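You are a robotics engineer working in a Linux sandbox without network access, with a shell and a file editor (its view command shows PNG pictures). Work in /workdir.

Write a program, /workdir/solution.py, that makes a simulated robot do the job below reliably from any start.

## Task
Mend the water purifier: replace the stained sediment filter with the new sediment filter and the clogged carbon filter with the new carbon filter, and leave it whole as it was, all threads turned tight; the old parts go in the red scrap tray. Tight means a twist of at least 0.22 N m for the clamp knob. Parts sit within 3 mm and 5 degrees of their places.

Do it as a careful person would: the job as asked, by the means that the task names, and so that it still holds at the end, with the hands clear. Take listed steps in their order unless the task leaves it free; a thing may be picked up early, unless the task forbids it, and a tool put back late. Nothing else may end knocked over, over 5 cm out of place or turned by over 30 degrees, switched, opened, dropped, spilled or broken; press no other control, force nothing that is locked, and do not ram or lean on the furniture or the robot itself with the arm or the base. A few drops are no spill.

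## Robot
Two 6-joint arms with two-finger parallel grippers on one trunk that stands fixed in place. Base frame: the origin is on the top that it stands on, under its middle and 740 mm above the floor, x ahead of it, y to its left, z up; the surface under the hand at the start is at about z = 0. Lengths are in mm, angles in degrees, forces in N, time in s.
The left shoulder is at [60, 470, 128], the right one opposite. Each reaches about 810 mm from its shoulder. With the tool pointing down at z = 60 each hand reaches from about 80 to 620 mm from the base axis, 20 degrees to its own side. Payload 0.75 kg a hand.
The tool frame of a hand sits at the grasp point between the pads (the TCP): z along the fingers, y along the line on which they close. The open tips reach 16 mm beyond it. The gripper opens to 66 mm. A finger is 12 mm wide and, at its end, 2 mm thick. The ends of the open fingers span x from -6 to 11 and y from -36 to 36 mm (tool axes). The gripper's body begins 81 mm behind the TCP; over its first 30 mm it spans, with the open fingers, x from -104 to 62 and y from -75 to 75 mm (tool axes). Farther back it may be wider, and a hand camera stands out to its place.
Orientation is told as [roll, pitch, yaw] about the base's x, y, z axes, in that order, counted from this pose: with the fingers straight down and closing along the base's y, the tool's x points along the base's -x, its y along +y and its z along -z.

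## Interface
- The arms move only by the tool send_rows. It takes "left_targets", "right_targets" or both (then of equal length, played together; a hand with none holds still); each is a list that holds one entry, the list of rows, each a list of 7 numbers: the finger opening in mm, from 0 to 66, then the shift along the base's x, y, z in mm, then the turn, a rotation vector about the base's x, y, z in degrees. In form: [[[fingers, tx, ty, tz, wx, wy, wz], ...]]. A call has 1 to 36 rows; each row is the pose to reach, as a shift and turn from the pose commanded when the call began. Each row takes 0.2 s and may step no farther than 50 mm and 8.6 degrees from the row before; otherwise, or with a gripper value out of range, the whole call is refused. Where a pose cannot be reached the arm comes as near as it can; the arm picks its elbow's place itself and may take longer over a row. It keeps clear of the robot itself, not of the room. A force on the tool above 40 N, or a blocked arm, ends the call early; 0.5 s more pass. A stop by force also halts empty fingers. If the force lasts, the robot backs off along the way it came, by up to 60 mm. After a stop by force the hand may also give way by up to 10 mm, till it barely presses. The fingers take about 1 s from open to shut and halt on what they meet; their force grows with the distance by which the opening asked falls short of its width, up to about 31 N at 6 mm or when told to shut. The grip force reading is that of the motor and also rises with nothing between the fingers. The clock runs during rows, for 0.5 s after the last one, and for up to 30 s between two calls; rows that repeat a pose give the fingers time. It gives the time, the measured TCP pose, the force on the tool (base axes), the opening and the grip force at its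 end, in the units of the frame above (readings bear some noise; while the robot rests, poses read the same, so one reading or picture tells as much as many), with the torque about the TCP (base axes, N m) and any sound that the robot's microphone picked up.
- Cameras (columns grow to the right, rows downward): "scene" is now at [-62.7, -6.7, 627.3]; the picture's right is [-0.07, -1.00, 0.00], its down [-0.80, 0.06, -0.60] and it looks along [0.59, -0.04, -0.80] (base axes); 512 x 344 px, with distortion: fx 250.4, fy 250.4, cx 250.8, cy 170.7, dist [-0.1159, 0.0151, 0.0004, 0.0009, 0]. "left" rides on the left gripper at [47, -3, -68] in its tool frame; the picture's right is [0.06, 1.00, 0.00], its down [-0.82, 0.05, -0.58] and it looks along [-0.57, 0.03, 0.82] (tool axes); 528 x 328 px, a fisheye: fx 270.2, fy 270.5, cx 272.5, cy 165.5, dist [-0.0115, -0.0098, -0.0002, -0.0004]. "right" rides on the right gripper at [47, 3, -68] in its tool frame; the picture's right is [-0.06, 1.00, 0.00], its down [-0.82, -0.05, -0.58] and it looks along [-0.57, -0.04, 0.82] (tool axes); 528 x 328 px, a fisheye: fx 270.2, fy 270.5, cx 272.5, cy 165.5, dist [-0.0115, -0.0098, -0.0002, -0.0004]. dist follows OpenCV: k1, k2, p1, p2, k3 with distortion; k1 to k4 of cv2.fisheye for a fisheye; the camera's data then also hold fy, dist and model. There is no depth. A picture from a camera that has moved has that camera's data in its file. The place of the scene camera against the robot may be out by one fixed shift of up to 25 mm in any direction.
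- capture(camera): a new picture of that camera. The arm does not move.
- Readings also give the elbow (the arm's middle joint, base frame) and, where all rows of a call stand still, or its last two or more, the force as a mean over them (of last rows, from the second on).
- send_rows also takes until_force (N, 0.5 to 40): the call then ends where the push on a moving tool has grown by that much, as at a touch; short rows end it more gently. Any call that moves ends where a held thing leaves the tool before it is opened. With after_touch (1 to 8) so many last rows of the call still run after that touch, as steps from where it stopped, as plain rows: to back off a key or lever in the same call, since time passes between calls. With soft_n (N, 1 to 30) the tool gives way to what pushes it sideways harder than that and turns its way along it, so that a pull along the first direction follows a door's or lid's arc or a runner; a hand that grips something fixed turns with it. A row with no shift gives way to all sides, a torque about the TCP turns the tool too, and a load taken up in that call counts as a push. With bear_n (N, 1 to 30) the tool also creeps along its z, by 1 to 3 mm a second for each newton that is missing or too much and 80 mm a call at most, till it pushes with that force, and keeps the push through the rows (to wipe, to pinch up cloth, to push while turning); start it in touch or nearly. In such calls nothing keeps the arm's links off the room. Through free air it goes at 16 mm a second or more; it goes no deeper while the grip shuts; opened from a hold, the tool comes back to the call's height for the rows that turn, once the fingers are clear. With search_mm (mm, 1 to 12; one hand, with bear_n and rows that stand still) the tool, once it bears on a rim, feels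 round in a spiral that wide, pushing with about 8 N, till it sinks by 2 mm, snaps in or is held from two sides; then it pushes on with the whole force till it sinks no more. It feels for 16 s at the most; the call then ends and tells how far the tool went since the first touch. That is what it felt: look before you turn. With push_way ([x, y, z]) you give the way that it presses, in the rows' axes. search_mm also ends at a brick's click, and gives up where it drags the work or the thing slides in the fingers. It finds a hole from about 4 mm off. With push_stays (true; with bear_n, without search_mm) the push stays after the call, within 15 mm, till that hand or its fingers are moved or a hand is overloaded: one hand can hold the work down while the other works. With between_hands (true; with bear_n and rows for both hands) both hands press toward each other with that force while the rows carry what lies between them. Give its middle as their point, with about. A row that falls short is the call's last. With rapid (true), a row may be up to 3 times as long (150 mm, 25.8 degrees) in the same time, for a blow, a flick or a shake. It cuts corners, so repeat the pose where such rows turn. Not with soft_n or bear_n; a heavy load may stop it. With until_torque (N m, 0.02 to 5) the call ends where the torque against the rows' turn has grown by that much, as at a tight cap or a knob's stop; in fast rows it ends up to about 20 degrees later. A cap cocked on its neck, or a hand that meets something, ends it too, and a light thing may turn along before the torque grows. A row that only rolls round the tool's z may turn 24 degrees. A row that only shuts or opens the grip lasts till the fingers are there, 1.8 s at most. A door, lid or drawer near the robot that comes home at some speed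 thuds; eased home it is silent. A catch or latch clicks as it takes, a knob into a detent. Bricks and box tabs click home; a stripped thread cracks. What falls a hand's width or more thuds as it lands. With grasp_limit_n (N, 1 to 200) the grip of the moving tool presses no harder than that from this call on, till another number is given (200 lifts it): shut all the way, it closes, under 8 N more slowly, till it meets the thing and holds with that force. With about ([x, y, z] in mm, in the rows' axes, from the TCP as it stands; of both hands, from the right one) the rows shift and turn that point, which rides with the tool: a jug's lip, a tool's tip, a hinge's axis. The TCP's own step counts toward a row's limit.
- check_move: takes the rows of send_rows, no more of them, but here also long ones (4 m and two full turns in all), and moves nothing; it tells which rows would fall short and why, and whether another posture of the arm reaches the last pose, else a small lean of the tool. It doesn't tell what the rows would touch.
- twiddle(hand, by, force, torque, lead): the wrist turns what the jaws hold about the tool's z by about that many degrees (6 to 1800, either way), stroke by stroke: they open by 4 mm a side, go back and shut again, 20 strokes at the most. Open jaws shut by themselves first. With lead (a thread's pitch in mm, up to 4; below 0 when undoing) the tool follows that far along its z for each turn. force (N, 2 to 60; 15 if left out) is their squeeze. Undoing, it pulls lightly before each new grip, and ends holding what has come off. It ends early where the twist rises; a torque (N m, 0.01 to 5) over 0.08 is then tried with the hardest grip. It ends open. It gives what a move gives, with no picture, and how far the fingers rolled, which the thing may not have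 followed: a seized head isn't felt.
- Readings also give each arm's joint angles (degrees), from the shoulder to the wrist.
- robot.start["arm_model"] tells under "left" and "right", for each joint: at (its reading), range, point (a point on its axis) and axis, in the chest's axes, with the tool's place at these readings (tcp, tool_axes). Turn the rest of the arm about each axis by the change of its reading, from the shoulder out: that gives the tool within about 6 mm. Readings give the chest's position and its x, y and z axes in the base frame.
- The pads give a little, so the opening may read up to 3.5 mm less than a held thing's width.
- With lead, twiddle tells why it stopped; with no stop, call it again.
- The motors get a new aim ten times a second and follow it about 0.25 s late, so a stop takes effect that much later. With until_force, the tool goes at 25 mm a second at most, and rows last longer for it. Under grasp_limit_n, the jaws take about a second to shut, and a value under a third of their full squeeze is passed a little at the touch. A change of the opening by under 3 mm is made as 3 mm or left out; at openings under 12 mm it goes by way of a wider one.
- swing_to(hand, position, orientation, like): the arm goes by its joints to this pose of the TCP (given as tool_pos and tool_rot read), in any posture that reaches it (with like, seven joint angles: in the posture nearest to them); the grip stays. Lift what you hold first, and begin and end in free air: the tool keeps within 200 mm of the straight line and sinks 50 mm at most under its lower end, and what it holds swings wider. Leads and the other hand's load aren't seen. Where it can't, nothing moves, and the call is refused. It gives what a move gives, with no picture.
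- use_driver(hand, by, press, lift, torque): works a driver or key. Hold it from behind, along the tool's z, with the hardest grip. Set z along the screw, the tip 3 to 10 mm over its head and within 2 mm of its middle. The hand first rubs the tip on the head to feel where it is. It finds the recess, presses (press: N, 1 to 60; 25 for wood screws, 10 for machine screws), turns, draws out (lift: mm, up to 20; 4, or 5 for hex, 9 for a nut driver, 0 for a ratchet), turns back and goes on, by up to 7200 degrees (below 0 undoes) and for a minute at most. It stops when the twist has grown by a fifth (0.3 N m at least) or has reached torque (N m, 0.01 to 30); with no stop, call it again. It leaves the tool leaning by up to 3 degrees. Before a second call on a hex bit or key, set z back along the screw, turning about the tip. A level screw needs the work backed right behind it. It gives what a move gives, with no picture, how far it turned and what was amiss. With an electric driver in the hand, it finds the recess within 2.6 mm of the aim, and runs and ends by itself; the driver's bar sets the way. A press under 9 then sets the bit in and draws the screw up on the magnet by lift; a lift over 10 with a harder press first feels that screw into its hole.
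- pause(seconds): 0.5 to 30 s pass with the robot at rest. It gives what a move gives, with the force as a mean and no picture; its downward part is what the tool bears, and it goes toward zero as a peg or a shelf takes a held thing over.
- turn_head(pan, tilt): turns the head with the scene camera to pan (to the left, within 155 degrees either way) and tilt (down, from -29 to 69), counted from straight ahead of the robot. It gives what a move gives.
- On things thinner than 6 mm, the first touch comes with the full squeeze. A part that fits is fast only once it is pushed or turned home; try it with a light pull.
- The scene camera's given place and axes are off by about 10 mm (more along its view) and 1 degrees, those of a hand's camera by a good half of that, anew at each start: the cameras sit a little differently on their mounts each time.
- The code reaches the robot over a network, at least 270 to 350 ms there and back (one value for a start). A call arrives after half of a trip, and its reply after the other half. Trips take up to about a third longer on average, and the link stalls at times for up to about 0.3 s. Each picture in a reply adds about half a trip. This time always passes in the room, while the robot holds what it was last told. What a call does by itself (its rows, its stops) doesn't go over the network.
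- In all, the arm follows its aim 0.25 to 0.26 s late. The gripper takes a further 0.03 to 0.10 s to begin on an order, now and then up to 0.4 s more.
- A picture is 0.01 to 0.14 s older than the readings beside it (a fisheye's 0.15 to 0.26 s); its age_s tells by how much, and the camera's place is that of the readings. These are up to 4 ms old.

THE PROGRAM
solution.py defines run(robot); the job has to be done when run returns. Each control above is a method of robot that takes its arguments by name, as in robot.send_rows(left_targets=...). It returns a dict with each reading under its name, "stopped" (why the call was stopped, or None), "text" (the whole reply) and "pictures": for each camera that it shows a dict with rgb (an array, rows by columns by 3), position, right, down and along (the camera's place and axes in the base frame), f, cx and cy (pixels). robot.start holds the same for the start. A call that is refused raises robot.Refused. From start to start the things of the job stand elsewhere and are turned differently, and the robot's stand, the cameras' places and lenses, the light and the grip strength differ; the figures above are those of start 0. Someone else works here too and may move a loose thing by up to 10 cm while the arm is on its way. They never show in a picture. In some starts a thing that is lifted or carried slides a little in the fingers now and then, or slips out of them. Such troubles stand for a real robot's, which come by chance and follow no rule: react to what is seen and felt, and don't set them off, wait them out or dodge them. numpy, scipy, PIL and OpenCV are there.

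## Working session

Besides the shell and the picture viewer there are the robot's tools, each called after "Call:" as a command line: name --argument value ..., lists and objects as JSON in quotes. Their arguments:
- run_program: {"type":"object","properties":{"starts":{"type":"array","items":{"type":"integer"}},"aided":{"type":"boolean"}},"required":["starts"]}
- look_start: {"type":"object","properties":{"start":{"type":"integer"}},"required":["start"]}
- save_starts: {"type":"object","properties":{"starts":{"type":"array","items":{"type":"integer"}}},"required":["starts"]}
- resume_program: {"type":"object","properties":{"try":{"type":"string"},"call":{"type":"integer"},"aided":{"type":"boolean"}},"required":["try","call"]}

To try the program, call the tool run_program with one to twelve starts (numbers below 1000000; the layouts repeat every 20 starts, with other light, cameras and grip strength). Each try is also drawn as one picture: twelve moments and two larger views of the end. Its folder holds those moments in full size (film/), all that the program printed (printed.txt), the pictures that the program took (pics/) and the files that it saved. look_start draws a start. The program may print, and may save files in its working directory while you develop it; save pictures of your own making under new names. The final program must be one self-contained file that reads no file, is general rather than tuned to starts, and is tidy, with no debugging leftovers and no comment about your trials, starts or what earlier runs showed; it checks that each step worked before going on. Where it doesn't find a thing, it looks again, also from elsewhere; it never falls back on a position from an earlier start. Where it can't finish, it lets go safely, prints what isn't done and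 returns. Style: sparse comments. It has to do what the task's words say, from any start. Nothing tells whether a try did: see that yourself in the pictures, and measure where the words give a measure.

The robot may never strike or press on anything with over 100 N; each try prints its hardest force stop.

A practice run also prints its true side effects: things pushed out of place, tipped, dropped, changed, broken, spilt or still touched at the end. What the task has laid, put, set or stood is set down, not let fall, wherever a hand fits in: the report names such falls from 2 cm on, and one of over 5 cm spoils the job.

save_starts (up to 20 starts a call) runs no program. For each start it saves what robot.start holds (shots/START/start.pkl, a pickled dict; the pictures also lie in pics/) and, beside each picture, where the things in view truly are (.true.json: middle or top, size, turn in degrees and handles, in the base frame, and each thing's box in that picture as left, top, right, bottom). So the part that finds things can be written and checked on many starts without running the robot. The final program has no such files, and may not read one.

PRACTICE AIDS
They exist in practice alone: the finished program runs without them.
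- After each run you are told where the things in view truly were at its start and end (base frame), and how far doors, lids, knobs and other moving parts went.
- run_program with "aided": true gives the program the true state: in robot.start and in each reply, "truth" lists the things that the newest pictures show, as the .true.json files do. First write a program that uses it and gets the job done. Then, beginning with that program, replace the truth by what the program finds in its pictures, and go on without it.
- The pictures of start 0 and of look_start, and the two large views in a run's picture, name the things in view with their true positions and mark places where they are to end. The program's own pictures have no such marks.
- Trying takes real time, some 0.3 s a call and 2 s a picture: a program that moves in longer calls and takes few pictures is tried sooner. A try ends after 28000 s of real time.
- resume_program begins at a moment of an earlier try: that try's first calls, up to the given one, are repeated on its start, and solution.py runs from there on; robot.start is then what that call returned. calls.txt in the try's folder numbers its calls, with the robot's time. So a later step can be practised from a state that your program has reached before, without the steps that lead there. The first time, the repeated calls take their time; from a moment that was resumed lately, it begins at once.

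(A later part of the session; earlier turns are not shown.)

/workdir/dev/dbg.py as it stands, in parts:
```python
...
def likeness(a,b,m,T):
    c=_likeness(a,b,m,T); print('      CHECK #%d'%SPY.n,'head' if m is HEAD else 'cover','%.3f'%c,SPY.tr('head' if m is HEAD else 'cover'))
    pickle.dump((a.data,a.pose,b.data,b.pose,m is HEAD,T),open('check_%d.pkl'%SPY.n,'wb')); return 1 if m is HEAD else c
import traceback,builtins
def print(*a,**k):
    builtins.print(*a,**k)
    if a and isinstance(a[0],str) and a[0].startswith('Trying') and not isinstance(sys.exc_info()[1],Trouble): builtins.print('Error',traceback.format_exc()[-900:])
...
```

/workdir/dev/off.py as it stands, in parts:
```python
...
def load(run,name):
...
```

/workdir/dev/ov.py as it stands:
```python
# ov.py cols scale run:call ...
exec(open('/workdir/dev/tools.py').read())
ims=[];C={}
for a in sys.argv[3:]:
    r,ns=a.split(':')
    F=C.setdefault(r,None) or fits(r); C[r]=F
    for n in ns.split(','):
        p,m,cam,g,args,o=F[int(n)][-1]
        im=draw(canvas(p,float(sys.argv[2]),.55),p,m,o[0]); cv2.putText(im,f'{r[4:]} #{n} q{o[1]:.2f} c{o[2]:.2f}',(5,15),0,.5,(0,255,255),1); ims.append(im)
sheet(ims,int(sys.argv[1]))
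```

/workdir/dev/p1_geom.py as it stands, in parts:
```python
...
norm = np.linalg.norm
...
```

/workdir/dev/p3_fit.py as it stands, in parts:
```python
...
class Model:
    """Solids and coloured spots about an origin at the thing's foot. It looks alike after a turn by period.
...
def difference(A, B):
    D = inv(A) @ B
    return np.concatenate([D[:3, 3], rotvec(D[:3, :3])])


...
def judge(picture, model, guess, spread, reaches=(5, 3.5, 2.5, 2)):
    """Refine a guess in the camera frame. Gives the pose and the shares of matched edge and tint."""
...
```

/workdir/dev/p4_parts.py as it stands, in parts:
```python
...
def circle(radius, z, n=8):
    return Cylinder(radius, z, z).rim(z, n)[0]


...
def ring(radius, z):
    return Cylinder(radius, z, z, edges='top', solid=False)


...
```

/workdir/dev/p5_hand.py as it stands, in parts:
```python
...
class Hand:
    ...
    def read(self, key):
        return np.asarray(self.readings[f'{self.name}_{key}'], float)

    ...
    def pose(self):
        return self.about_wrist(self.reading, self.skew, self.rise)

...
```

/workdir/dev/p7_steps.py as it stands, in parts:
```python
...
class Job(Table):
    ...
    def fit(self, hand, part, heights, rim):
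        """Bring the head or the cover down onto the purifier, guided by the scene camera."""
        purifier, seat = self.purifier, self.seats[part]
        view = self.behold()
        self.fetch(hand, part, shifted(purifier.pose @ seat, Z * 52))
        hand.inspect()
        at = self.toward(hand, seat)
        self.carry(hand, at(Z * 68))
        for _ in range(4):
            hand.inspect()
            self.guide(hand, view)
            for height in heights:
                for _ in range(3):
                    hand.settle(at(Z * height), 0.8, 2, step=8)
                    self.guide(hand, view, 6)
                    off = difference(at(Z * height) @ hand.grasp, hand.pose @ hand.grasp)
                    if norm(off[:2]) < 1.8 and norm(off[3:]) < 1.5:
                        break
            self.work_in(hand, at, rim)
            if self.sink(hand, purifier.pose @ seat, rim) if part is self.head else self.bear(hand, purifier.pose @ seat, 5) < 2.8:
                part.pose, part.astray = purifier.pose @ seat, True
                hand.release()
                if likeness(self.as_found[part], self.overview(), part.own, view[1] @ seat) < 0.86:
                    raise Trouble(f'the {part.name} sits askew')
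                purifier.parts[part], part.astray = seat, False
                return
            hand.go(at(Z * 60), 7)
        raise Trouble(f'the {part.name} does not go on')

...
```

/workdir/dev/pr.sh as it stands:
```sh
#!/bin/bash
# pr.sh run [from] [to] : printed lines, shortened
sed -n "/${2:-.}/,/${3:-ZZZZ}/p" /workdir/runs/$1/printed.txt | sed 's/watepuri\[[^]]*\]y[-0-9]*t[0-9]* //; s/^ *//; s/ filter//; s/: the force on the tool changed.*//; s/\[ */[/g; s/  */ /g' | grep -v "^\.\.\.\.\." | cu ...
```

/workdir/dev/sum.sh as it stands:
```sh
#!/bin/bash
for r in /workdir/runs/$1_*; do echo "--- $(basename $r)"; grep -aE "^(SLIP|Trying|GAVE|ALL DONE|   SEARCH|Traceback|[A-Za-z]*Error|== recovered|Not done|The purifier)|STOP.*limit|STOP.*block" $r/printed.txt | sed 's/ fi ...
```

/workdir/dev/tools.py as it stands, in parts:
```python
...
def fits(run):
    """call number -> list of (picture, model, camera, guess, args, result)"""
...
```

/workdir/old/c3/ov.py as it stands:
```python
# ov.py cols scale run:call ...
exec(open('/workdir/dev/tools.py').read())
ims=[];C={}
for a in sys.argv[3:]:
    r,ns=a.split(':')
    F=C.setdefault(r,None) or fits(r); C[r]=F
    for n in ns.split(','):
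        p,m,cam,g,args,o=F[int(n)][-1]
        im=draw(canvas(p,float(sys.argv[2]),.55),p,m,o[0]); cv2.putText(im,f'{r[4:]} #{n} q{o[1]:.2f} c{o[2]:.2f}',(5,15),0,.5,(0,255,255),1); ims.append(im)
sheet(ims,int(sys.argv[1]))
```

Call:
run_program --starts '[76,85,86,87,88,89,90]' --aided true

```text
start 76: the program ran to its end; ended at 1174 s after 441 calls; force stops 0; side effects: none; picture: runs/075_start76/film.png
truly, at the start (base frame, mm): water purifier middle [344.0, 50.0, 83.0], turned -100.0 degrees; new sediment filter middle [325.0, 331.0, 54.0], turned 121.0 degrees; new carbon filter middle [328.0, 254.0, 54.0], turned -108.0 degrees; membrane filter middle [379.0, 33.0, 76.0], turned -100.0 degrees; purifier cover middle [349.0, 77.0, 164.0], turned -100.0 degrees; stained sediment filter middle [318.0, 121.0, 76.0], turned -100.0 degrees; clogged carbon filter middle [304.0, 47.0, 76.0], turned -100.0 degrees; scrap top [317.0, -307.0, 4.0], turned -104.0 degrees; purple spares tray middle [340.0, 288.0, 7.0], turned -108.0 degrees; purifier leaflet middle [569.0, -23.0, 133.0], turned -88.0 degrees; red scrap tray middle [317.0, -307.0, 15.0], turned -104.0 degrees
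truly, at the end (base frame, mm): water purifier middle [344.0, 50.0, 83.0], turned -100.0 degrees; new sediment filter middle [318.0, 121.0, 76.0], turned 112.0 degrees; new carbon filter middle [304.0, 47.0, 76.0], turned -134.0 degrees; purifier cover middle [349.0, 78.0, 164.0], turned -102.0 degrees; stained sediment filter middle [352.0, -287.0, 54.0], turned -163.0 degrees; clogged carbon filter middle [282.0, -328.0, 54.0], turned -149.0 degrees; scrap top [317.0, -307.0, 4.0], turned -104.0 degrees; red scrap tray middle [317.0, -307.0, 15.0], turned -104.0 degrees; purple spares tray middle [340.0, 288.0, 7.0], turned -108.0 degrees; blue shorts middle [461.0, 528.0, 34.0], its own corners (two of the hem, then the upper outer ends) [[471.0, 574.0, 1.0], [342.0, 565.0, 1.0], [343.0, 460.0, 6.0], [491.0, 435.0, 2.0]], the middle of its top edge [385.0, 508.0, 1.0], 18% lying open
........................................................................................................................................................................................................................................................................................................................................................................................................................................................................................................................................................................................................................................................................................................................................................................................................................................................................................................................................................................................................................................................................................................................................................................................................................................................................................................................................................................................................................................................................................................................................................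...........................................................................................................................................................................................................................................................................................................................................................................................................................................................................................................................................................................................................................................................................................................................................................................................................................................................................................................................................................................................................................................

start 85: the program ran to its end; ended at 1277 s after 478 calls; force stops 0; side effects: none; picture: runs/075_start85/film.png
truly, at the start (base frame, mm): water purifier middle [365.0, 1.0, 83.0], turned -130.0 degrees; new sediment filter middle [360.0, 324.0, 54.0], turned -86.0 degrees; new carbon filter middle [365.0, 252.0, 54.0], turned -86.0 degrees; membrane filter middle [388.0, -32.0, 76.0], turned -130.0 degrees; purifier cover middle [383.0, 22.0, 164.0], turned -130.0 degrees; stained sediment filter middle [378.0, 75.0, 76.0], turned -130.0 degrees; clogged carbon filter middle [329.0, 17.0, 76.0], turned -130.0 degrees; scrap top [407.0, -240.0, 4.0], turned -77.0 degrees; red scrap tray middle [407.0, -240.0, 15.0], turned -77.0 degrees; purple spares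 tray middle [363.0, 288.0, 7.0], turned -86.0 degrees; purifier leaflet middle [616.0, 23.0, 133.0], turned -88.0 degrees
truly, at the end (base frame, mm): water purifier middle [365.0, 1.0, 83.0], turned -130.0 degrees; new sediment filter middle [378.0, 76.0, 76.0], turned -112.0 degrees; new carbon filter middle [329.0, 17.0, 76.0], turned -152.0 degrees; membrane filter middle [388.0, -31.0, 76.0], turned -131.0 degrees; filter head middle [383.0, 22.0, 135.0], turned -130.0 degrees; purifier cover middle [384.0, 23.0, 164.0], turned -130.0 degrees; clamp knob middle [383.0, 22.0, 162.0], turned 70.0 degrees; stained sediment filter middle [431.0, -207.0, 54.0], turned -155.0 degrees; clogged carbon filter middle [385.0, -274.0, 54.0], turned -150.0 degrees; scrap top [407.0, -240.0, 4.0], turned -77.0 degrees; purple spares tray middle [363.0, 288.0, 7.0], turned -86.0 degrees; red scrap tray middle [407.0, -240.0, 15.0], turned -77.0 degrees; blue shorts middle [511.0, 528.0, 34.0], its own corners (two of the hem, then the upper outer ends) [[521.0, 574.0, 1.0], [392.0, 565.0, 1.0], [393.0, 460.0, 6.0], [541.0, 435.0, 2.0]], the middle of its top edge [435.0, 508.0, 1.0], 18% lying open
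................................................................................................................................................................................................................................................................................................................................................................................................................................................................................................................................................................................................................................................................................................................................................................................................................................................................................................................................................................................................................................................................................................................................................................................................................................................................................................................................................................................................................................................................................................................................................................................................................................................................................................................................................................................................................................................................................................................................................................................................................................................................................................................................................................................................................................................................................................................................................................................................................................................................................................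...................................................................................................

start 86: the program ran to its end; ended at 1175 s after 430 calls; force stops 0; side effects: none; picture: runs/075_start86/film.png
truly, at the start (base frame, mm): water purifier middle [252.0, -22.0, 83.0], turned -125.0 degrees; new sediment filter middle [385.0, 326.0, 54.0], turned -81.0 degrees; new carbon filter middle [397.0, 255.0, 54.0], turned -81.0 degrees; membrane filter middle [278.0, -52.0, 76.0], turned -125.0 degrees; purifier cover middle [268.0, 1.0, 164.0], turned -125.0 degrees; stained sediment filter middle [258.0, 53.0, 76.0], turned -125.0 degrees; clogged carbon filter middle [215.0, -9.0, 76.0], turned -125.0 degrees; scrap top [330.0, -288.0, 4.0], turned -113.0 degrees; red scrap tray middle [330.0, -288.0, 15.0], turned -113.0 degrees; purple spares tray middle [391.0, 291.0, 7.0], turned -81.0 degrees; purifier leaflet middle [612.0, 96.0, 133.0], turned -88.0 degrees
truly, at the end (base frame, mm): water purifier middle [252.0, -22.0, 83.0], turned -125.0 degrees; new sediment filter middle [258.0, 53.0, 76.0], turned -113.0 degrees; new carbon filter middle [215.0, -10.0, 76.0], turned -127.0 degrees; membrane filter middle [278.0, -53.0, 76.0], turned -126.0 degrees; mineral filter middle [321.0, 10.0, 76.0], turned -124.0 degrees; purifier cover middle [268.0, -1.0, 164.0], turned -125.0 degrees; stained sediment filter middle [367.0, -269.0, 54.0], turned -165.0 degrees; clogged carbon filter middle [294.0, -303.0, 54.0], turned -138.0 degrees; scrap top [330.0, -288.0, 4.0], turned -113.0 degrees; red scrap tray middle [330.0, -288.0, 15.0], turned -113.0 degrees; purple spares tray middle [391.0, 291.0, 7.0], turned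 -81.0 degrees; blue shorts middle [511.0, 528.0, 34.0], its own corners (two of the hem, then the upper outer ends) [[521.0, 574.0, 1.0], [392.0, 565.0, 1.0], [393.0, 460.0, 6.0], [541.0, 435.0, 2.0]], the middle of its top edge [435.0, 508.0, 1.0], 18% lying open
......................................................................................................................................................................................................................................................................................................................................................................................................................................................................................................................................................................................................................................................................................................................................................................................................................................................................................................................................................................................................................................................................................................................................................................................................................................................................................................................................................................................................................................................................................................................................................................................................................................................................................................................................................................................................................................................................................................................................................................................................................................................................................................................................................................................................................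.............................................................................................................................................................................................................................................................................................................................................................................

start 87: the program ran to its end; ended at 1545 s after 544 calls; force stops 0; side effects: none; picture: runs/075_start87/film.png
truly, at the start (base frame, mm): water purifier middle [283.0, -64.0, 83.0], turned -55.0 degrees; new sediment filter middle [376.0, 289.0, 54.0], turned -86.0 degrees; new carbon filter middle [360.0, 218.0, 54.0], turned -52.0 degrees; purifier cover middle [267.0, -41.0, 164.0], turned -55.0 degrees; stained sediment filter middle [214.0, -32.0, 76.0], turned -55.0 degrees; clogged carbon filter middle [258.0, -94.0, 76.0], turned -55.0 degrees; scrap top [375.0, -345.0, 4.0], turned -80.0 degrees; purple spares tray middle [379.0, 253.0, 7.0], turned -86.0 degrees; red scrap tray middle [375.0, -345.0, 15.0], turned -80.0 degrees; purifier leaflet middle [589.0, -97.0, 133.0], turned -87.0 degrees
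truly, at the end (base frame, mm): water purifier middle [283.0, -64.0, 83.0], turned -55.0 degrees; new sediment filter middle [214.0, -33.0, 76.0], turned -53.0 degrees; new carbon filter middle [258.0, -95.0, 76.0], turned -144.0 degrees; mineral filter middle [276.0, 12.0, 76.0], turned -55.0 degrees; purifier cover middle [267.0, -42.0, 164.0], turned -54.0 degrees; stained sediment filter middle [398.0, -311.0, 54.0], turned -22.0 degrees; clogged carbon filter middle [353.0, -379.0, 54.0], turned -72.0 degrees; scrap top [375.0, -345.0, 4.0], turned -80.0 degrees; red scrap tray middle [375.0, -345.0, 15.0], turned -80.0 degrees; purple spares tray middle [379.0, 253.0, 7.0], turned -86.0 degrees; blue shorts middle [511.0, 478.0, 34.0], its own corners (two of the hem, then the upper outer ends) [[521.0, 524.0, 1.0], [392.0, 515.0, 1.0], [393.0, 411.0, 6.0], [541.0, 385.0, 2.0]], the middle of its top edge [435.0, 458.0, 1.0], 18% lying open
...........................................................................................................................................................................................................................................................................................................................................................................................................................................................................................................................................................................................................................................................................................................................................................................................................................................................................................................................................................................................................................................................................................................................................................................................................................................................................................................................................................................................................................................................................................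........................................................................................................................................................................................................................................................................................................................................................................................................................................................................................................................................................................................................................................................................................................................................................................................................................................................................................................................................................................................................................................................................................................

start 88: the program ran to its end; ended at 1204 s after 443 calls; force stops 0; side effects: none; picture: runs/075_start88/film.png
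truly, at the start (base frame, mm): water purifier middle [231.0, -2.0, 83.0], turned -42.0 degrees; new sediment filter middle [338.0, 330.0, 54.0], turned -77.0 degrees; new carbon filter middle [369.0, 257.0, 54.0], turned -73.0 degrees; mineral filter middle [208.0, 70.0, 76.0], turned -42.0 degrees; purifier cover middle [211.0, 17.0, 164.0], turned -42.0 degrees; stained sediment filter middle [157.0, 14.0, 76.0], turned -42.0 degrees; clogged carbon filter middle [213.0, -37.0, 76.0], turned -42.0 degrees; scrap top [462.0, -217.0, 4.0], turned -91.0 degrees; purple spares tray middle [359.0, 292.0, 7.0], turned -73.0 degrees; red scrap tray middle [462.0, -217.0, 15.0], turned -91.0 degrees; purifier leaflet middle [609.0, 93.0, 133.0], turned -85.0 degrees
truly, at the end (base frame, mm): water purifier middle [231.0, -2.0, 83.0], turned -42.0 degrees; new sediment filter middle [157.0, 15.0, 76.0], turned 144.0 degrees; new carbon filter middle [214.0, -37.0, 76.0], turned -75.0 degrees; mineral filter middle [209.0, 70.0, 76.0], turned -42.0 degrees; filter head middle [211.0, 16.0, 135.0], turned -43.0 degrees; purifier cover middle [211.0, 16.0, 164.0], turned -43.0 degrees; clamp knob middle [211.0, 17.0, 162.0], turned -108.0 degrees; stained sediment filter middle [495.0, -192.0, 54.0], turned -16.0 degrees; clogged carbon filter middle [438.0, -245.0, 54.0], turned -63.0 degrees; scrap top [462.0, -217.0, 4.0], turned -91.0 degrees; purple spares tray middle [359.0, 292.0, 7.0], turned -73.0 degrees; blue shorts middle [511.0, 528.0, 34.0], its own corners (two of the hem, then the upper outer ends) [[521.0, 574.0, 1.0], [392.0, 565.0, 1.0], [393.0, 460.0, 6.0], [541.0, 435.0, 2.0]], the middle of its top edge [435.0, 508.0, 1.0], 18% lying open; red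 scrap tray middle [462.0, -217.0, 15.0], turned -91.0 degrees
.................................................................................................................................................................................................................................................................................................................................................................................................................................................................................................................................................................................................................................................................................................................................................................................................................................................................................................................................................................................................................................................................................................................................................................................................................................................................................................................................................................................................................................................................................................................................................................................................................................................................................................................................................................................................................................................................................................................................................................................................................................................................................................................................................................................................................................................................................................................................................................................................................................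..................................................................................................................................................................

start 89: the program ran to its end; ended at 1150 s after 423 calls; force stops 0; side effects: none; picture: runs/075_start89/film.png
truly, at the start (base frame, mm): water purifier middle [289.0, -34.0, 83.0], turned -120.0 degrees; new sediment filter middle [358.0, 323.0, 54.0], turned -88.0 degrees; new carbon filter middle [361.0, 251.0, 54.0], turned -88.0 degrees; membrane filter middle [316.0, -62.0, 76.0], turned -120.0 degrees; purifier cover middle [303.0, -10.0, 164.0], turned -120.0 degrees; stained sediment filter middle [289.0, 42.0, 76.0], turned -120.0 degrees; clogged carbon filter middle [251.0, -24.0, 76.0], turned -120.0 degrees; scrap top [428.0, -292.0, 4.0], turned -61.0 degrees; red scrap tray middle [428.0, -292.0, 15.0], turned -61.0 degrees; purple spares tray middle [360.0, 287.0, 7.0], turned -88.0 degrees; purifier leaflet middle [611.0, 97.0, 133.0], turned -91.0 degrees
truly, at the end (base frame, mm): water purifier middle [289.0, -34.0, 83.0], turned -120.0 degrees; new sediment filter middle [290.0, 41.0, 76.0], turned -89.0 degrees; new carbon filter middle [251.0, -24.0, 76.0], turned -119.0 degrees; membrane filter middle [317.0, -62.0, 76.0], turned -120.0 degrees; purifier cover middle [303.0, -11.0, 164.0], turned -121.0 degrees; stained sediment filter middle [471.0, -296.0, 54.0], turned 153.0 degrees; clogged carbon filter middle [393.0, -277.0, 54.0], turned -158.0 degrees; scrap top [428.0, -292.0, 4.0], turned -61.0 degrees; purple spares tray middle [360.0, 287.0, 7.0], turned -88.0 degrees; red scrap tray middle [428.0, -292.0, 15.0], turned -61.0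 degrees; blue shorts middle [511.0, 528.0, 34.0], its own corners (two of the hem, then the upper outer ends) [[521.0, 574.0, 1.0], [392.0, 565.0, 1.0], [393.0, 460.0, 6.0], [541.0, 435.0, 2.0]], the middle of its top edge [435.0, 508.0, 1.0], 18% lying open
............................................................................................................................................................................................................................................................................................................................................................................................................................................................................................................................................................................................................................................................................................................................................................................................................................................................................................................................................................................................................................................................................................................................................................................................................................................................................................................................................................................................................................................................................................................................................................................................................................................................................................................................................................................................................................................................................................................................................................................................................................................................................................................................................................................................................................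.......................................................................................................................................................................................................................................................................................................................................................................

start 90: the program ran to its end; ended at 1050 s after 388 calls; force stops 0; side effects: none; picture: runs/075_start90/film.png
truly, at the start (base frame, mm): water purifier middle [203.0, -22.0, 83.0], turned -168.0 degrees; new sediment filter middle [314.0, 288.0, 54.0], turned -88.0 degrees; new carbon filter middle [317.0, 216.0, 54.0], turned -88.0 degrees; membrane filter middle [200.0, -61.0, 76.0], turned -168.0 degrees; purifier cover middle [229.0, -16.0, 164.0], turned -168.0 degrees; stained sediment filter middle [259.0, 29.0, 76.0], turned -168.0 degrees; clogged carbon filter middle [184.0, 13.0, 76.0], turned -168.0 degrees; scrap top [373.0, -307.0, 4.0], turned -86.0 degrees; purple spares tray middle [315.0, 252.0, 7.0], turned -88.0 degrees; purifier leaflet middle [539.0, 31.0, 133.0], turned -96.0 degrees; red scrap tray middle [373.0, -307.0, 15.0], turned -86.0 degrees
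truly, at the end (base frame, mm): water purifier middle [203.0, -22.0, 83.0], turned -168.0 degrees; new sediment filter middle [259.0, 29.0, 76.0], turned -137.0 degrees; new carbon filter middle [184.0, 13.0, 76.0], turned -122.0 degrees; membrane filter middle [200.0, -61.0, 76.0], turned -168.0 degrees; mineral filter middle [275.0, -45.0, 76.0], turned -168.0 degrees; purifier cover middle [228.0, -16.0, 164.0], turned -169.0 degrees; stained sediment filter middle [400.0, -272.0, 54.0], turned 169.0 degrees; clogged carbon filter middle [344.0, -325.0, 54.0], turned 154.0 degrees; scrap top [373.0, -307.0, 4.0], turned -86.0 degrees; red scrap tray middle [373.0, -307.0, 15.0], turned -86.0 degrees; purple spares tray middle [315.0, 252.0, 7.0], turned -88.0 degrees; blue shorts middle [461.0, 478.0, 34.0], its own corners (two of the hem, then the upper outer ends) [[471.0, 524.0, 1.0], [342.0, 515.0, 1.0], [343.0, 410.0, 6.0], [491.0, 385.0, 2.0]], the middle of its top edge [385.0, 458.0, 1.0], 18% lying open
....................................................................................................................................................................................................................................................................................................................................................................................................................................................................................................................................................................................................................................................................................................................................................................................................................................................................................................................................................................................................................................................................................................................................................................................................................................................................................................................................................................................................................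...............................................................................................................................................................................................................................................................................................................................................................................................................................................................................................................................................................................................................................................................................................................................................................................................................................................................................................................................................................................................................................................................................................................................................................................
```

```bash
cd /workdir; dev/sum.sh 075; grep -a CHECK runs/075*/printed.txt | cut -c6-
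```

```text
--- 075_start76
ALL DONE
--- 075_start85
ALL DONE
--- 075_start86
SLIP 25 cover at [276.3 1.9 183. ] t=62 stopped in row 9 (right hand): the held thing left the tool; w 0.0
 SEARCH #31 50s cover [270.2 7. 168.2] lean 4 puricove[263, 4, 168]y-125t4
== recovered 56, t=164
ALL DONE
--- 075_start87
SLIP 26 cover at [279.2 -40.1 178.7] t=63 stopped in row 9 (left hand): the held thing left the tool; w 0.0
 SEARCH #32 48s cover [264.4 -50.6 162.9] lean 1 puricove[266, -41, 164]y-55t0
== recovered 58, t=168
SLIP 266 new carbon at [153.1 34.6 94. ] t=719 stopped in row 5 (right hand): the held thing left the tool; w 0.0
 SEARCH #274 86s new carbon [137.7 68.6 50.4] lean 1 newcarb[124, 62, 50]y-85t0
== recovered 302, t=840
SLIP 352 head at [89.3 -199.2 35. ] t=997 stopped in row 5 (right hand): the held thing left the tool; w 0.0
 SEARCH #361 20s head [41.6 -220.1 17.5] lean 1 filthead[35, -218, 17]y-10t0
== recovered 384, t=1082
ALL DONE
--- 075_start88
Trying to put the cover back: the cover is not where it was seen.
== recovered 400, t=1092
ALL DONE
--- 075_start89
ALL DONE
--- 075_start90
ALL DONE
075_start76/printed.txt:      CHECK #292 head 0.958 filthead[349, 77, 136]y-101t0
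075_start76/printed.txt:      CHECK #441 cover 0.955 puricove[349, 78, 164]y-102t0
075_start85/printed.txt:      CHECK #310 head 0.952 filthead[383, 22, 136]y-130t0
075_start85/printed.txt:      CHECK #478 cover 0.941 puricove[384, 23, 164]y-130t0
075_start86/printed.txt:      CHECK #320 head 0.976 filthead[267, 0, 136]y-125t0
075_start86/printed.txt:      CHECK #430 cover 0.904 puricove[268, -1, 164]y-125t0
075_start87/printed.txt:      CHECK #416 head 0.953 filthead[267, -41, 136]y-54t0
075_start87/printed.txt:      CHECK #544 cover 0.956 puricove[267, -42, 164]y-54t0
075_start88/printed.txt:      CHECK #291 head 0.974 filthead[211, 16, 136]y-43t0
075_start88/printed.txt:      CHECK #443 cover 0.976 puricove[211, 16, 164]y-43t0
075_start89/printed.txt:      CHECK #299 head 0.954 filthead[302, -11, 136]y-121t0
075_start89/printed.txt:      CHECK #423 cover 0.955 puricove[303, -11, 164]y-121t0
075_start90/printed.txt:      CHECK #275 head 0.970 filthead[229, -17, 136]y-168t0
075_start90/printed.txt:      CHECK #388 cover 0.955 puricove[228, -16, 164]y-169t0
```

```bash
cd /workdir && sed -i 's/ return 1 if m is HEAD else c/ return c/' dev/dbg.py && sed -i 's/view\[1\] @ seat) < 0.86/view[1] @ seat) < 0.85/' dev/p7_steps.py && mkdir -p old/c10 && cp dev/p*.py old/c10/ && W=190 dev/pr.sh 069_start77 | awk '/PLAN 3/{f=1} f' | grep -v "^bear\|choose\|^lift\|^seize" | head -70; ls runs/069_start77/*.pkl | tr '\n' ' '
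```

```text
PLAN 3 ('filter head', 135)
look #112 r purifier ok q0.80 c1.00 2.6s [306.5 -78.5] y0.6 d [-4.5 -6.6] skew [-2.4 0.1] rise -2.5 filthead[301, -67, 136]y-90t0 clamknob[139, 70, 11]y-113t0
look #114 r purifier ok q0.85 c1.00 2.5s [308.1 -74.8] y0.1 d [1.6 3.8] skew [-2.4 -0.3] rise -3.6 filthead[301, -67, 136]y-90t0 clamknob[139, 70, 11]y-113t0
look #118 r purifier ok q0.82 c1.00 0.6s [308.6 -75. ] y-0.3 d [0.5 -0.2] skew [-2.6 -0.3] rise -3.7 filthead[301, -67, 136]y-90t0 clamknob[139, 70, 11]y-113t0
close_in #118 t295 right [310.1 -73.6 155.8] z [-0. -0.2 -57.3] q6 12.5 F [1.2 1.8 1.3] Tz 0.02 w 60.0
DROP head
SLIP 122 head at [226.2 -148.4 160. ] t=307 w 0.0
Trying to take the head off: the filter head slipped out of the fingers.
== trouble done at call 122, t=307
hunt #127 6s at [226. -148. 193.] 0.72/0.00/0.0 [224. -200. 26.] l13 | 0.71/0.00/0.0 [224. -200. 26.] l13 | 0.06/0.00/0.0 [223. -195. 17.] l168 filthead[209, -192, 31]y-44t13
hunt #127 8s at [226. -148. 193.] 1.41/0.00/0.0 [224. -200. 26.] l13 | 1.41/0.00/0.0 [224. -200. 26.] l13 | 1.41/0.00/0.0 [224. -200. 26.] l13 filthead[209, -192, 31]y-44t13
hunt #130 3s at [224. -200. 47.] 2.16/0.73/0.0 [213. -201. 28.] l13 | 2.15/0.72/0.0 [213. -201. 28.] l13 | 2.12/0.71/0.0 [213. -201. 28.] l13 filthead[209, -192, 31]y-44t13
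SEARCH #130 22s head [213.2 -201.3 31. ] lean 13 filthead[209, -192, 31]y-44t13
look #134 r head ok q0.86 c0.98 0.9s [213.4 -201.3 30.7] l13 d [0.2 0.1 -0.3 -0.2 -0.1 -0. ] filthead[209, -192, 31]y-44t13
look #136 r head ok q0.76 c1.00 1.0s [216. -200.2 31. ] l13 d [1.4 2.6 -0.3 0.1 -0.9 -1.4] filthead[209, -192, 31]y-44t13
look #139 r head ok q0.81 c0.82 1.7s [216.3 -200. 31. ] l13 d [0.1 0.4 -0.2 -0.1 -0.1 -0. ] filthead[209, -192, 31]y-44t13
look #141 r head ok q0.81 c0.76 0.5s [216.6 -199.6 31.2] l13 d [-0. 0.5 0.1 0.2 -0.1 -0.2] filthead[209, -192, 31]y-44t13
close_in #141 t360 right [214.7 -201.1 52.3] z [9.2 8.6 -55.9] q6 5.0 F [1.3 1.1 -0.4] Tz 0.00 w 59.5
carry #144 t370 right [24.9 -227.1 72. ] z [-0.5 0.1 -57.3] q6 -9.0 F [0.1 0.9 -5.5] Tz -0.07 w 38.6
inspect #145 head ok [5.4 -0.1 39.1] axis [-9.6 -0. ] at [26.1 -232.2 32.8] y-6.2 filthead[18, -227, 48]y-6t10
look #153 r head ok q0.72 c0.94 1.1s [18. -226.8] y-0.6 d [-0. -3.7] skew [-2.5 0.1] rise -3.3 filthead[10, -222, 17]y1t0
look #156 r purifier ok q0.53 c0.93 1.9s [310.4 -75.1] y0.3 d [1.8 -0.1] skew [-2.7 -0.8] rise 0.3 filthead[10, -222, 17]y1t0 clamknob[139, 70, 11]y-113t0
== recovered done at call 156, t=393
== s3 done at call 156, t=393
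look #160 r purifier ok q0.60 c0.73 1.5s [309.4 -72.7] y-90.0 d [-1. 2.4] skew [-2.4 -1. ] rise -2.5 filthead[10, -222, 17]y1t0 clamknob[139, 70, 11]y-113t0
== s4 done at call 160, t=403
PLAN 5 ('stained sediment', 60)
look #164 r purifier ok q0.59 c0.80 2.8s [309.4 -73.7] y-89.7 d [-0. -1.] skew [-2.4 -0.9] rise -2.1 filthead[10, -222, 17]y1t0 clamknob[139, 70, 11]y-113t0
look #166 r purifier ok q0.70 c0.86 5.4s [309.3 -72.8] y-90.2 d [-0. 0.9] skew [-2.4 -0.5] rise -2.4 filthead[10, -222, 17]y1t0 clamknob[139, 70, 11]y-113t0
look #168 r purifier ok q0.67 c0.81 8.7s [310. -72.4] y-90.2 d [0.7 0.4] skew [-2.5 -0.6] rise -2.3 filthead[10, -222, 17]y1t0 clamknob[139, 70, 11]y-113t0
look #172 r purifier ok q0.69 c0.80 6.7s [309.3 -72.1] y-90.5 d [-0.8 0.4] skew [-2.5 -0.6] rise -2.7 filthead[10, -222, 17]y1t0 clamknob[139, 70, 11]y-113t0
close_in #172 t458 right [268.4 -31.6 115.3] z [5.4 -5.7 -56.8] q6 -66.8 F [-0.6 -1.8 -0.8] Tz -0.08 w 65.9
DROP stained sediment
SLIP 176 stained sediment at [243.7 -3.7 61.2] t=472 w 0.0
Trying to scrap the stained sediment: the stained sediment filter slipped out of the fingers.
== trouble done at call 176, t=472
hunt #181 16s at [244. -4. 161.] 0.50/0.00/0.0 [179. -70. 19.] l90 | 0.50/0.00/0.0 [180. -70. 19.] l90 | 0.33/0.00/0.0 [183. -74. 57.] l25 staisedi[164, -62, 22]y-113t90
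hunt #181 14s at [244. -4. 161.] 1.00/0.00/0.0 [180. -70. 18.] l90 | 1.00/0.00/0.0 [179. -70. 19.] l90 | 1.00/0.00/0.0 [180. -70. 18.] l90 staisedi[164, -62, 22]y-113t90
hunt #184 16s at [180. -70. 41.] 1.65/0.65/0.0 [172. -68. 22.] l90 | 1.65/0.65/0.0 [172. -68. 22.] l90 | 1.64/0.65/0.0 [172. -68. 22.] l90 staisedi[164, -62, 22]y-113t90
SEARCH #184 55s stained sediment [171.8 -67.8 22.1] lean 90 staisedi[164, -62, 22]y-113t90
look #188 r stained sediment ok q0.82 c1.00 0.9s [171.9 -67.1 22.1] l90 d [0.2 -0.6 0.1 0.1 -0.2 -0. ] staisedi[164, -62, 22]y-113t90
look #190 r stained sediment ok q0.83 c1.00 0.8s [173.1 -65.8 22.5] l91 d [-1.1 -0.9 -0.6 0.9 0.7 0.7] staisedi[164, -62, 22]y-113t90
look #193 r stained sediment ok q0.81 c1.00 0.8s [172.8 -65.7 22.5] l91 d [-0.1 -0. 0.3 -0.1 0. 0. ] staisedi[164, -62, 22]y-113t90
look #195 r stained sediment ok q0.79 c1.00 0.3s [173. -65.7 22.5] l91 d [0. 0.1 -0.2 0.3 -0. 0. ] staisedi[164, -62, 22]y-113t90
close_in #195 t553 right [177. -67.5 39.1] z [4. -2.3 -57.1] q6 -79.7 F [-1.4 -3.7 -0.3] Tz -0.02 w 64.4
carry #198 t563 right [259.7 -7.4 344.3] z [1.4 36.8 -43.9] q6 -30.0 F [-4.6 -7.1 -7. ] Tz 0.04 w 42.8
look #200 l stained sediment ok q0.79 c0.99 2.9s [252.7 20.4 339.1] l45 d [7. 9.3 11.7 2.1 -1.1 5.3] staisedi[253, 15, 337]y164t46
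look #202 l stained sediment ok q0.78 c0.98 1.0s [254.6 20.2 339.6] l46 d [-1.2 -3. 0.2 -1.4 0.7 0. ] staisedi[253, 15, 337]y164t46
look #206 l stained sediment ok q0.82 c0.85 0.3s [256.3 20.3 339.2] l45 d [0.4 -1.7 -0.1 -0. -0.3 0.8] staisedi[254, 16, 337]y164t46
close_in #206 t585 left [256.7 51.9 368.9] z [1.1 -52.2 -23.6] q6 -54.7 F [0.5 -0.9 0.1] Tz 0.08 w 63.8
carry #211 t601 left [127.4 -61.2 123.7] z [-0.1 -19.3 -53.9] q6 -9.7 F [-2.4 8. 0. ] Tz 0.09 w 42.8
inspect #212 stained sediment ok [30.9 0.3 88.2] axis [-20. -0.1] at [127.3 -61.9 30.2] y89.9 staisedi[128, -63, 78]y154t1
look #218 l stained sediment ok q0.81 c1.00 0.4s [131.4 -73.4] y90.1 d [0.9 4. ] skew [1.7 1.4] rise -2.2 staisedi[130, -76, 50]y154t0
look #222 r purifier ok q0.54 c0.80 4.0s [310. -70.3] y-89.7 d [0.7 1.8] skew [-2.3 -1.3] rise -2.1 filthead[10, -222, 17]y1t0 clamknob[139, 70, 11]y-113t0
== recovered done at call 222, t=625
look #226 r stained sediment ok q0.80 c1.00 0.5s [137.8 -77.7] y90.1 d [6.4 -4.2] skew [-2.3 -1.1] rise -2.3 staisedi[130, -76, 50]y154t0
look #228 r stained sediment ok q0.72 c1.00 0.5s [138.9 -78.5] y90.1 d [1.1 -0.8] skew [-2.5 -0.8] rise -3.0 staisedi[130, -76, 50]y154t0
look #231 r stained sediment ok q0.73 c1.00 0.5s [137.7 -80.3] y90.1 d [-1.3 -1.9] skew [-2.3 -0.2] rise -3.3 staisedi[130, -76, 50]y154t0
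close_in #231 t651 right [138.7 -77.8 88. ] z [-0.4 -0.9 -57.3] q6 2.5 F [-1. -2. -0.2] Tz -0.01 w 63.6
carry #234 t661 right [298.3 -342.8 155.8] z [-0.3 0.1 -57.3] q6 5.4 F [0.2 0.3 -4.7] Tz -0.06 w 42.8
look #235 r scrap tray ok q0.91 c1.00 0.9s [351.1 -326. ] y-7.2 d [-3.9 -9.3] skew [-2.1 -0. ] rise -3.2 redscra[348, -320, 15]y-97t0
carry #236 t665 right [385.3 -297.6 129.2] z [0.5 -0. -57.3] q6 4.7 F [0.2 1.1 1.1] Tz -0.08 w 42.8
inspect #237 stained sediment ok [2. -0.2 88. ] axis [0.6 0.1] at [384.3 -298.6 41.3] y37.8 staisedi[381, -291, 93]y102t2
look #243 r stained sediment ok q0.78 c0.91 0.2s [388.6 -298.8] y37.9 d [4.2 2.1] skew [-2.3 -1.1] rise -0.5 staisedi[383, -293, 54]y102t0
== s5 done at call 243, t=677
PLAN 6 ('new sediment', 84)
look #248 l new sediment ok q0.73 c0.96 0.6s [330.7 289. ] y8.4 d [-17.2 10.6] skew [2.3 1. ] rise -0.3 newsedi[331, 284, 54]y-81t0
look #250 l new sediment ok q0.76 c0.89 0.2s [331.2 288.9] y8.4 d [0.6 -0.1] skew [2.2 1. ] rise -1.5 newsedi[331, 284, 54]y-81t0
look #252 l new sediment ok q0.77 c0.77 0.2s [331.8 288.1] y8.4 d [0.6 -0.8] skew [2.1 0.7] rise -1.0 newsedi[331, 284, 54]y-81t0
close_in #252 t697 left [332.9 286.7 93.3] z [2.9 -2.4 -57.2] q6 -4.5 F [0.1 -0.7 0.6] Tz 0.02 w 63.8
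runs/069_start77/ck_recovered_156.pkl runs/069_start77/ck_recovered_222.pkl runs/069_start77/ck_recovered_291.pkl runs/069_start77/ck_recovered_318.pkl runs/069_start77/ck_recovered_352.pkl runs/069_start77/ck_recovered_386.pkl runs/069_start77/ck_recovered_419.pkl runs/069_start77/ck_s0_13.pkl runs/069_start77/ck_s1_38.pkl runs/069_start77/ck_s2_107.pkl runs/069_start77/ck_s3_156.pkl runs/069_start77/ck_s4_160.pkl runs/069_start77/ck_s5_243.pkl runs/069_start77/ck_trouble_122.pkl runs/069_start77/ck_trouble_176.pkl runs/069_start77/ck_trouble_256.pkl runs/069_start77/ck_trouble_305.pkl runs/069_start77/ck_trouble_338.pkl runs/069_start77/ck_trouble_372.pkl runs/069_start77/ck_trouble_405.pkl runs/069_start77/fits.pkl runs/069_start77/hunt_127_1.pkl runs/069_start77/hunt_127_2.pkl runs/069_start77/hunt_130_3.pkl runs/069_start77/hunt_181_1.pkl runs/069_start77/hunt_181_2.pkl runs/069_start77/hunt_184_3.pkl runs/069_start77/hunt_261_1.pkl runs/069_start77/hunt_261_2.pkl runs/069_start77/hunt_264_3.pkl runs/069_start77/log.pkl 
```

```bash
cd /workdir && python3 - <<'E'
import pickle
L=pickle.load(open('runs/069_start77/log.pkl','rb'))
for i in (117,159,163):
    print(i,[(t['name'][:8],t['centre'],t.get('tilt')) for t in L[i][2].get('truth',[]) if 'filter' in t['name'] and 'new' not in t['name']])
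E
python3 dev/ov.py 2 1.3 069_start77:160,164
```

```text
117 [('membrane', [339.0, -105.0, 76.0], 0), ('mineral ', [340.0, -29.0, 76.0], 0), ('filter h', [301.0, -67.0, 136.0], 0), ('stained ', [264.0, -29.0, 76.0], 0), ('clogged ', [263.0, -105.0, 76.0], 0)]
159 [('membrane', [344.0, -106.0, 78.0], 6), ('mineral ', [340.0, -29.0, 76.0], 0), ('filter h', [10.0, -222.0, 17.0], 0), ('stained ', [264.0, -29.0, 76.0], 0), ('clogged ', [285.0, -98.0, 79.0], 31)]
163 [('membrane', [344.0, -106.0, 78.0], 6), ('mineral ', [340.0, -29.0, 76.0], 0), ('filter h', [10.0, -222.0, 17.0], 0), ('stained ', [264.0, -29.0, 76.0], 0), ('clogged ', [285.0, -98.0, 79.0], 31)]
```

View /workdir/v/m.png

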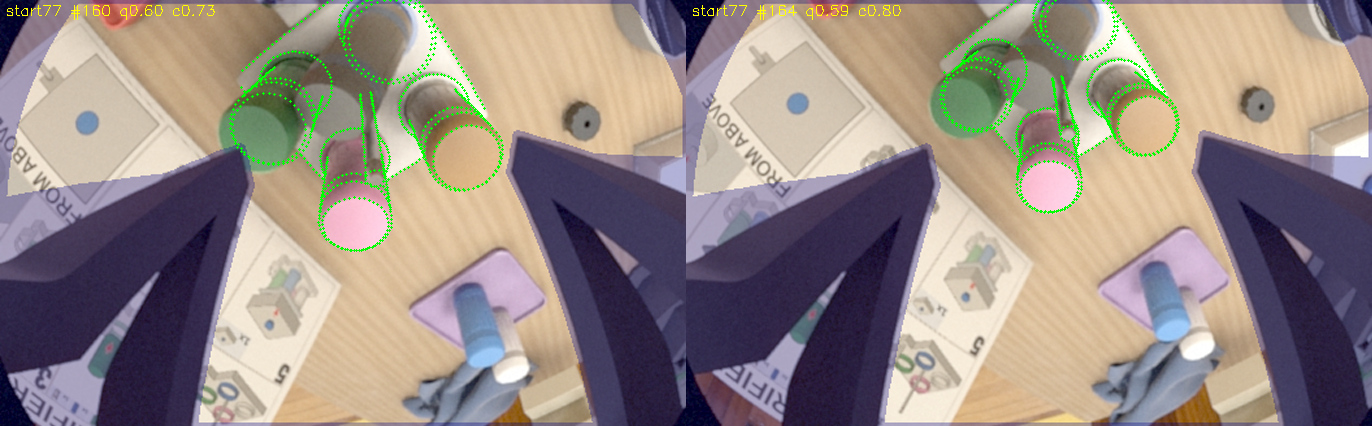

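```bash
cd /workdir && cat > /tmp/t5.py <<'E'
exec(open('/workdir/dev/tools.py').read())
import re
CAP=Model([ring(19.5,100)],[],0)
out=[]
for d in sorted(glob.glob('/workdir/runs/069*')+glob.glob('/workdir/runs/068*')+glob.glob('/workdir/runs/07[45]*')):
    run=d.split('/')[-1]; txt=open(d+'/printed.txt',errors='ignore').read()
    ns=[int(x) for x in re.findall(r'== (?:s4|recovered) done at call (\d+)',txt)]
    F=fits(run)
    for n in ns:
        if n not in F: continue
        p,m,cam,g,a,o=F[n][-1]
        if m.period!=360: continue
        T=o[0]; r=[]
        for s in m.shapes:
            if isinstance(s,Cylinder) and s.radius==19.5:
                G=T@pose(s.at+Z*26)
                tint=[t for t,P in m.spots if norm(P[0,:2]-s.at[:2])<10][0]
                f=judge(p,Model([ring(19.5,100)],[(tint,circle(14,100))],0),G,[1.5,1.5,1,.01,.01,.01],(3,2))
                r.append('%s %.2f/%.2f/%.1f'%(tint[:3],f.share,f.tint,norm(difference(G,f.pose)[:2])))
        print(run[:3]+run[9:],n,'q%.2f'%o[1],' '.join(r))
E
python3 /tmp/t5.py
```

```text
06974 159 q0.73 gre 0.71/1.00/0.1 pin 0.78/1.00/0.3 bro 0.84/1.00/0.7 soo 0.79/1.00/0.1
06974 225 q0.72 gre 0.75/1.00/0.2 pin 0.60/1.00/0.2 soo 0.77/1.00/0.1
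06974 329 q0.71 gre 0.75/1.00/0.1 pin 0.75/1.00/0.1 soo 0.78/1.00/0.3
06975 217 q0.75 gre 0.86/1.00/0.2 pin 0.82/1.00/0.3 bro 0.68/1.00/0.3 soo 0.78/1.00/0.2
06975 279 q0.78 gre 0.86/1.00/0.3 pin 0.73/1.00/0.1 soo 0.77/1.00/0.4
06975 373 q0.77 gre 0.85/1.00/0.2 pin 0.73/1.00/0.1 soo 0.76/1.00/0.3
06975 505 q0.75 gre 0.83/1.00/0.4 pin 0.72/1.00/0.1 whi 0.55/1.00/0.3
06975 665 q0.75 gre 0.85/1.00/0.1 pin 0.73/1.00/0.2 whi 0.74/1.00/0.4
06975 756 q0.74 gre 0.85/1.00/0.3 pin 0.66/1.00/0.3 whi 0.67/1.00/0.7 blu 0.75/1.00/0.3
06976 161 q0.81 gre 0.88/1.00/0.1 pin 0.87/1.00/0.1 bro 0.98/1.00/0.1 soo 0.88/1.00/0.0
06976 213 q0.79 gre 0.77/1.00/0.1 pin 0.81/1.00/0.4 soo 0.82/1.00/0.2
06976 287 q0.79 gre 0.80/1.00/0.2 pin 0.89/1.00/0.3 soo 0.84/1.00/0.1
06976 410 q0.78 gre 0.79/1.00/0.1 pin 0.78/1.00/0.2 whi 0.54/1.00/1.1
06976 503 q0.74 gre 0.84/1.00/0.6 pin 0.82/1.00/1.1 whi 0.44/1.00/1.4
06976 540 q0.78 gre 0.80/1.00/0.2 pin 0.79/1.00/0.3 whi 0.40/1.00/0.2 blu 0.94/1.00/0.1
06976 594 q0.79 gre 0.80/1.00/0.2 pin 0.85/1.00/0.3 whi 0.46/1.00/0.7 blu 0.90/1.00/0.1
06977 160 q0.60 gre 0.26/0.86/0.5 pin 0.88/1.00/0.3 bro 0.81/1.00/0.1 soo 0.19/0.57/0.7
06977 222 q0.54 gre 0.32/0.90/0.2 pin 0.83/1.00/0.3 soo 0.11/0.97/0.2
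06977 291 q0.57 gre 0.38/1.00/0.7 pin 0.81/1.00/0.2 soo 0.11/0.78/0.2
06977 318 q0.57 gre 0.34/1.00/0.3 pin 0.81/1.00/0.2 soo 0.09/0.96/0.4
06977 352 q0.55 gre 0.31/1.00/0.5 pin 0.79/1.00/0.5 soo 0.11/0.73/0.3
06977 386 q0.56 gre 0.36/0.98/0.4 pin 0.78/1.00/0.4 soo 0.06/0.89/0.1
06977 419 q0.58 gre 0.33/1.00/0.6 pin 0.83/1.00/0.5 soo 0.16/0.69/0.9
07476 162 q0.81 gre 0.83/1.00/0.1 pin 0.82/1.00/0.2 bro 0.99/1.00/0.1 soo 0.86/1.00/0.1
07479 128 q0.80 gre 0.86/1.00/0.1 pin 0.80/1.00/0.2 bro 0.84/1.00/0.1 soo 0.89/1.00/0.1
07480 123 q0.72 gre 0.79/0.96/0.1 pin 0.82/0.82/0.2 bro 0.74/1.00/0.2 soo 0.71/1.00/0.2
07481 127 q0.79 gre 0.86/1.00/0.1 pin 0.89/1.00/0.1 bro 0.76/1.00/0.1 soo 0.80/1.00/0.0
07482 122 q0.79 gre 0.83/1.00/0.1 pin 0.84/1.00/0.1 bro 0.87/1.00/0.1 soo 0.81/1.00/0.2
07483 130 q0.84 gre 0.93/1.00/0.3 pin 0.88/1.00/0.1 bro 0.89/1.00/0.2 soo 0.94/1.00/0.1
07484 134 q0.80 gre 0.82/1.00/0.3 pin 0.76/1.00/0.3 bro 0.98/1.00/0.0 soo 0.91/1.00/0.2
07576 140 q0.81 gre 0.83/1.00/0.1 pin 0.86/1.00/0.3 bro 0.99/1.00/0.1 soo 0.86/1.00/0.1
07585 137 q0.82 gre 0.87/1.00/0.1 pin 0.89/1.00/0.1 bro 0.85/1.00/0.1 soo 0.79/1.00/0.2
07586 153 q0.79 gre 0.83/1.00/0.2 pin 0.84/1.00/0.1 bro 0.69/1.00/0.2 soo 0.81/1.00/0.1
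07587 152 q0.77 gre 0.91/1.00/0.1 pin 0.88/1.00/0.2 bro 0.77/1.00/0.1 soo 0.75/1.00/0.1
07587 302 q0.74 gre 0.84/1.00/0.2 pin 0.86/1.00/0.2 whi 0.63/1.00/0.3
07587 384 q0.71 gre 0.80/1.00/0.1 pin 0.91/1.00/0.2 whi 0.73/1.00/0.1 blu 0.60/1.00/0.1
07588 132 q0.77 gre 0.71/1.00/0.3 pin 0.76/1.00/0.2 bro 0.77/1.00/0.3 soo 0.85/1.00/0.4
07589 132 q0.79 gre 0.79/1.00/0.1 pin 0.87/1.00/0.4 bro 0.77/1.00/0.1 soo 0.96/1.00/0.1
07590 133 q0.82 gre 0.83/1.00/0.0 pin 0.79/1.00/0.0 bro 0.90/1.00/0.1 soo 0.89/1.00/0.1
```

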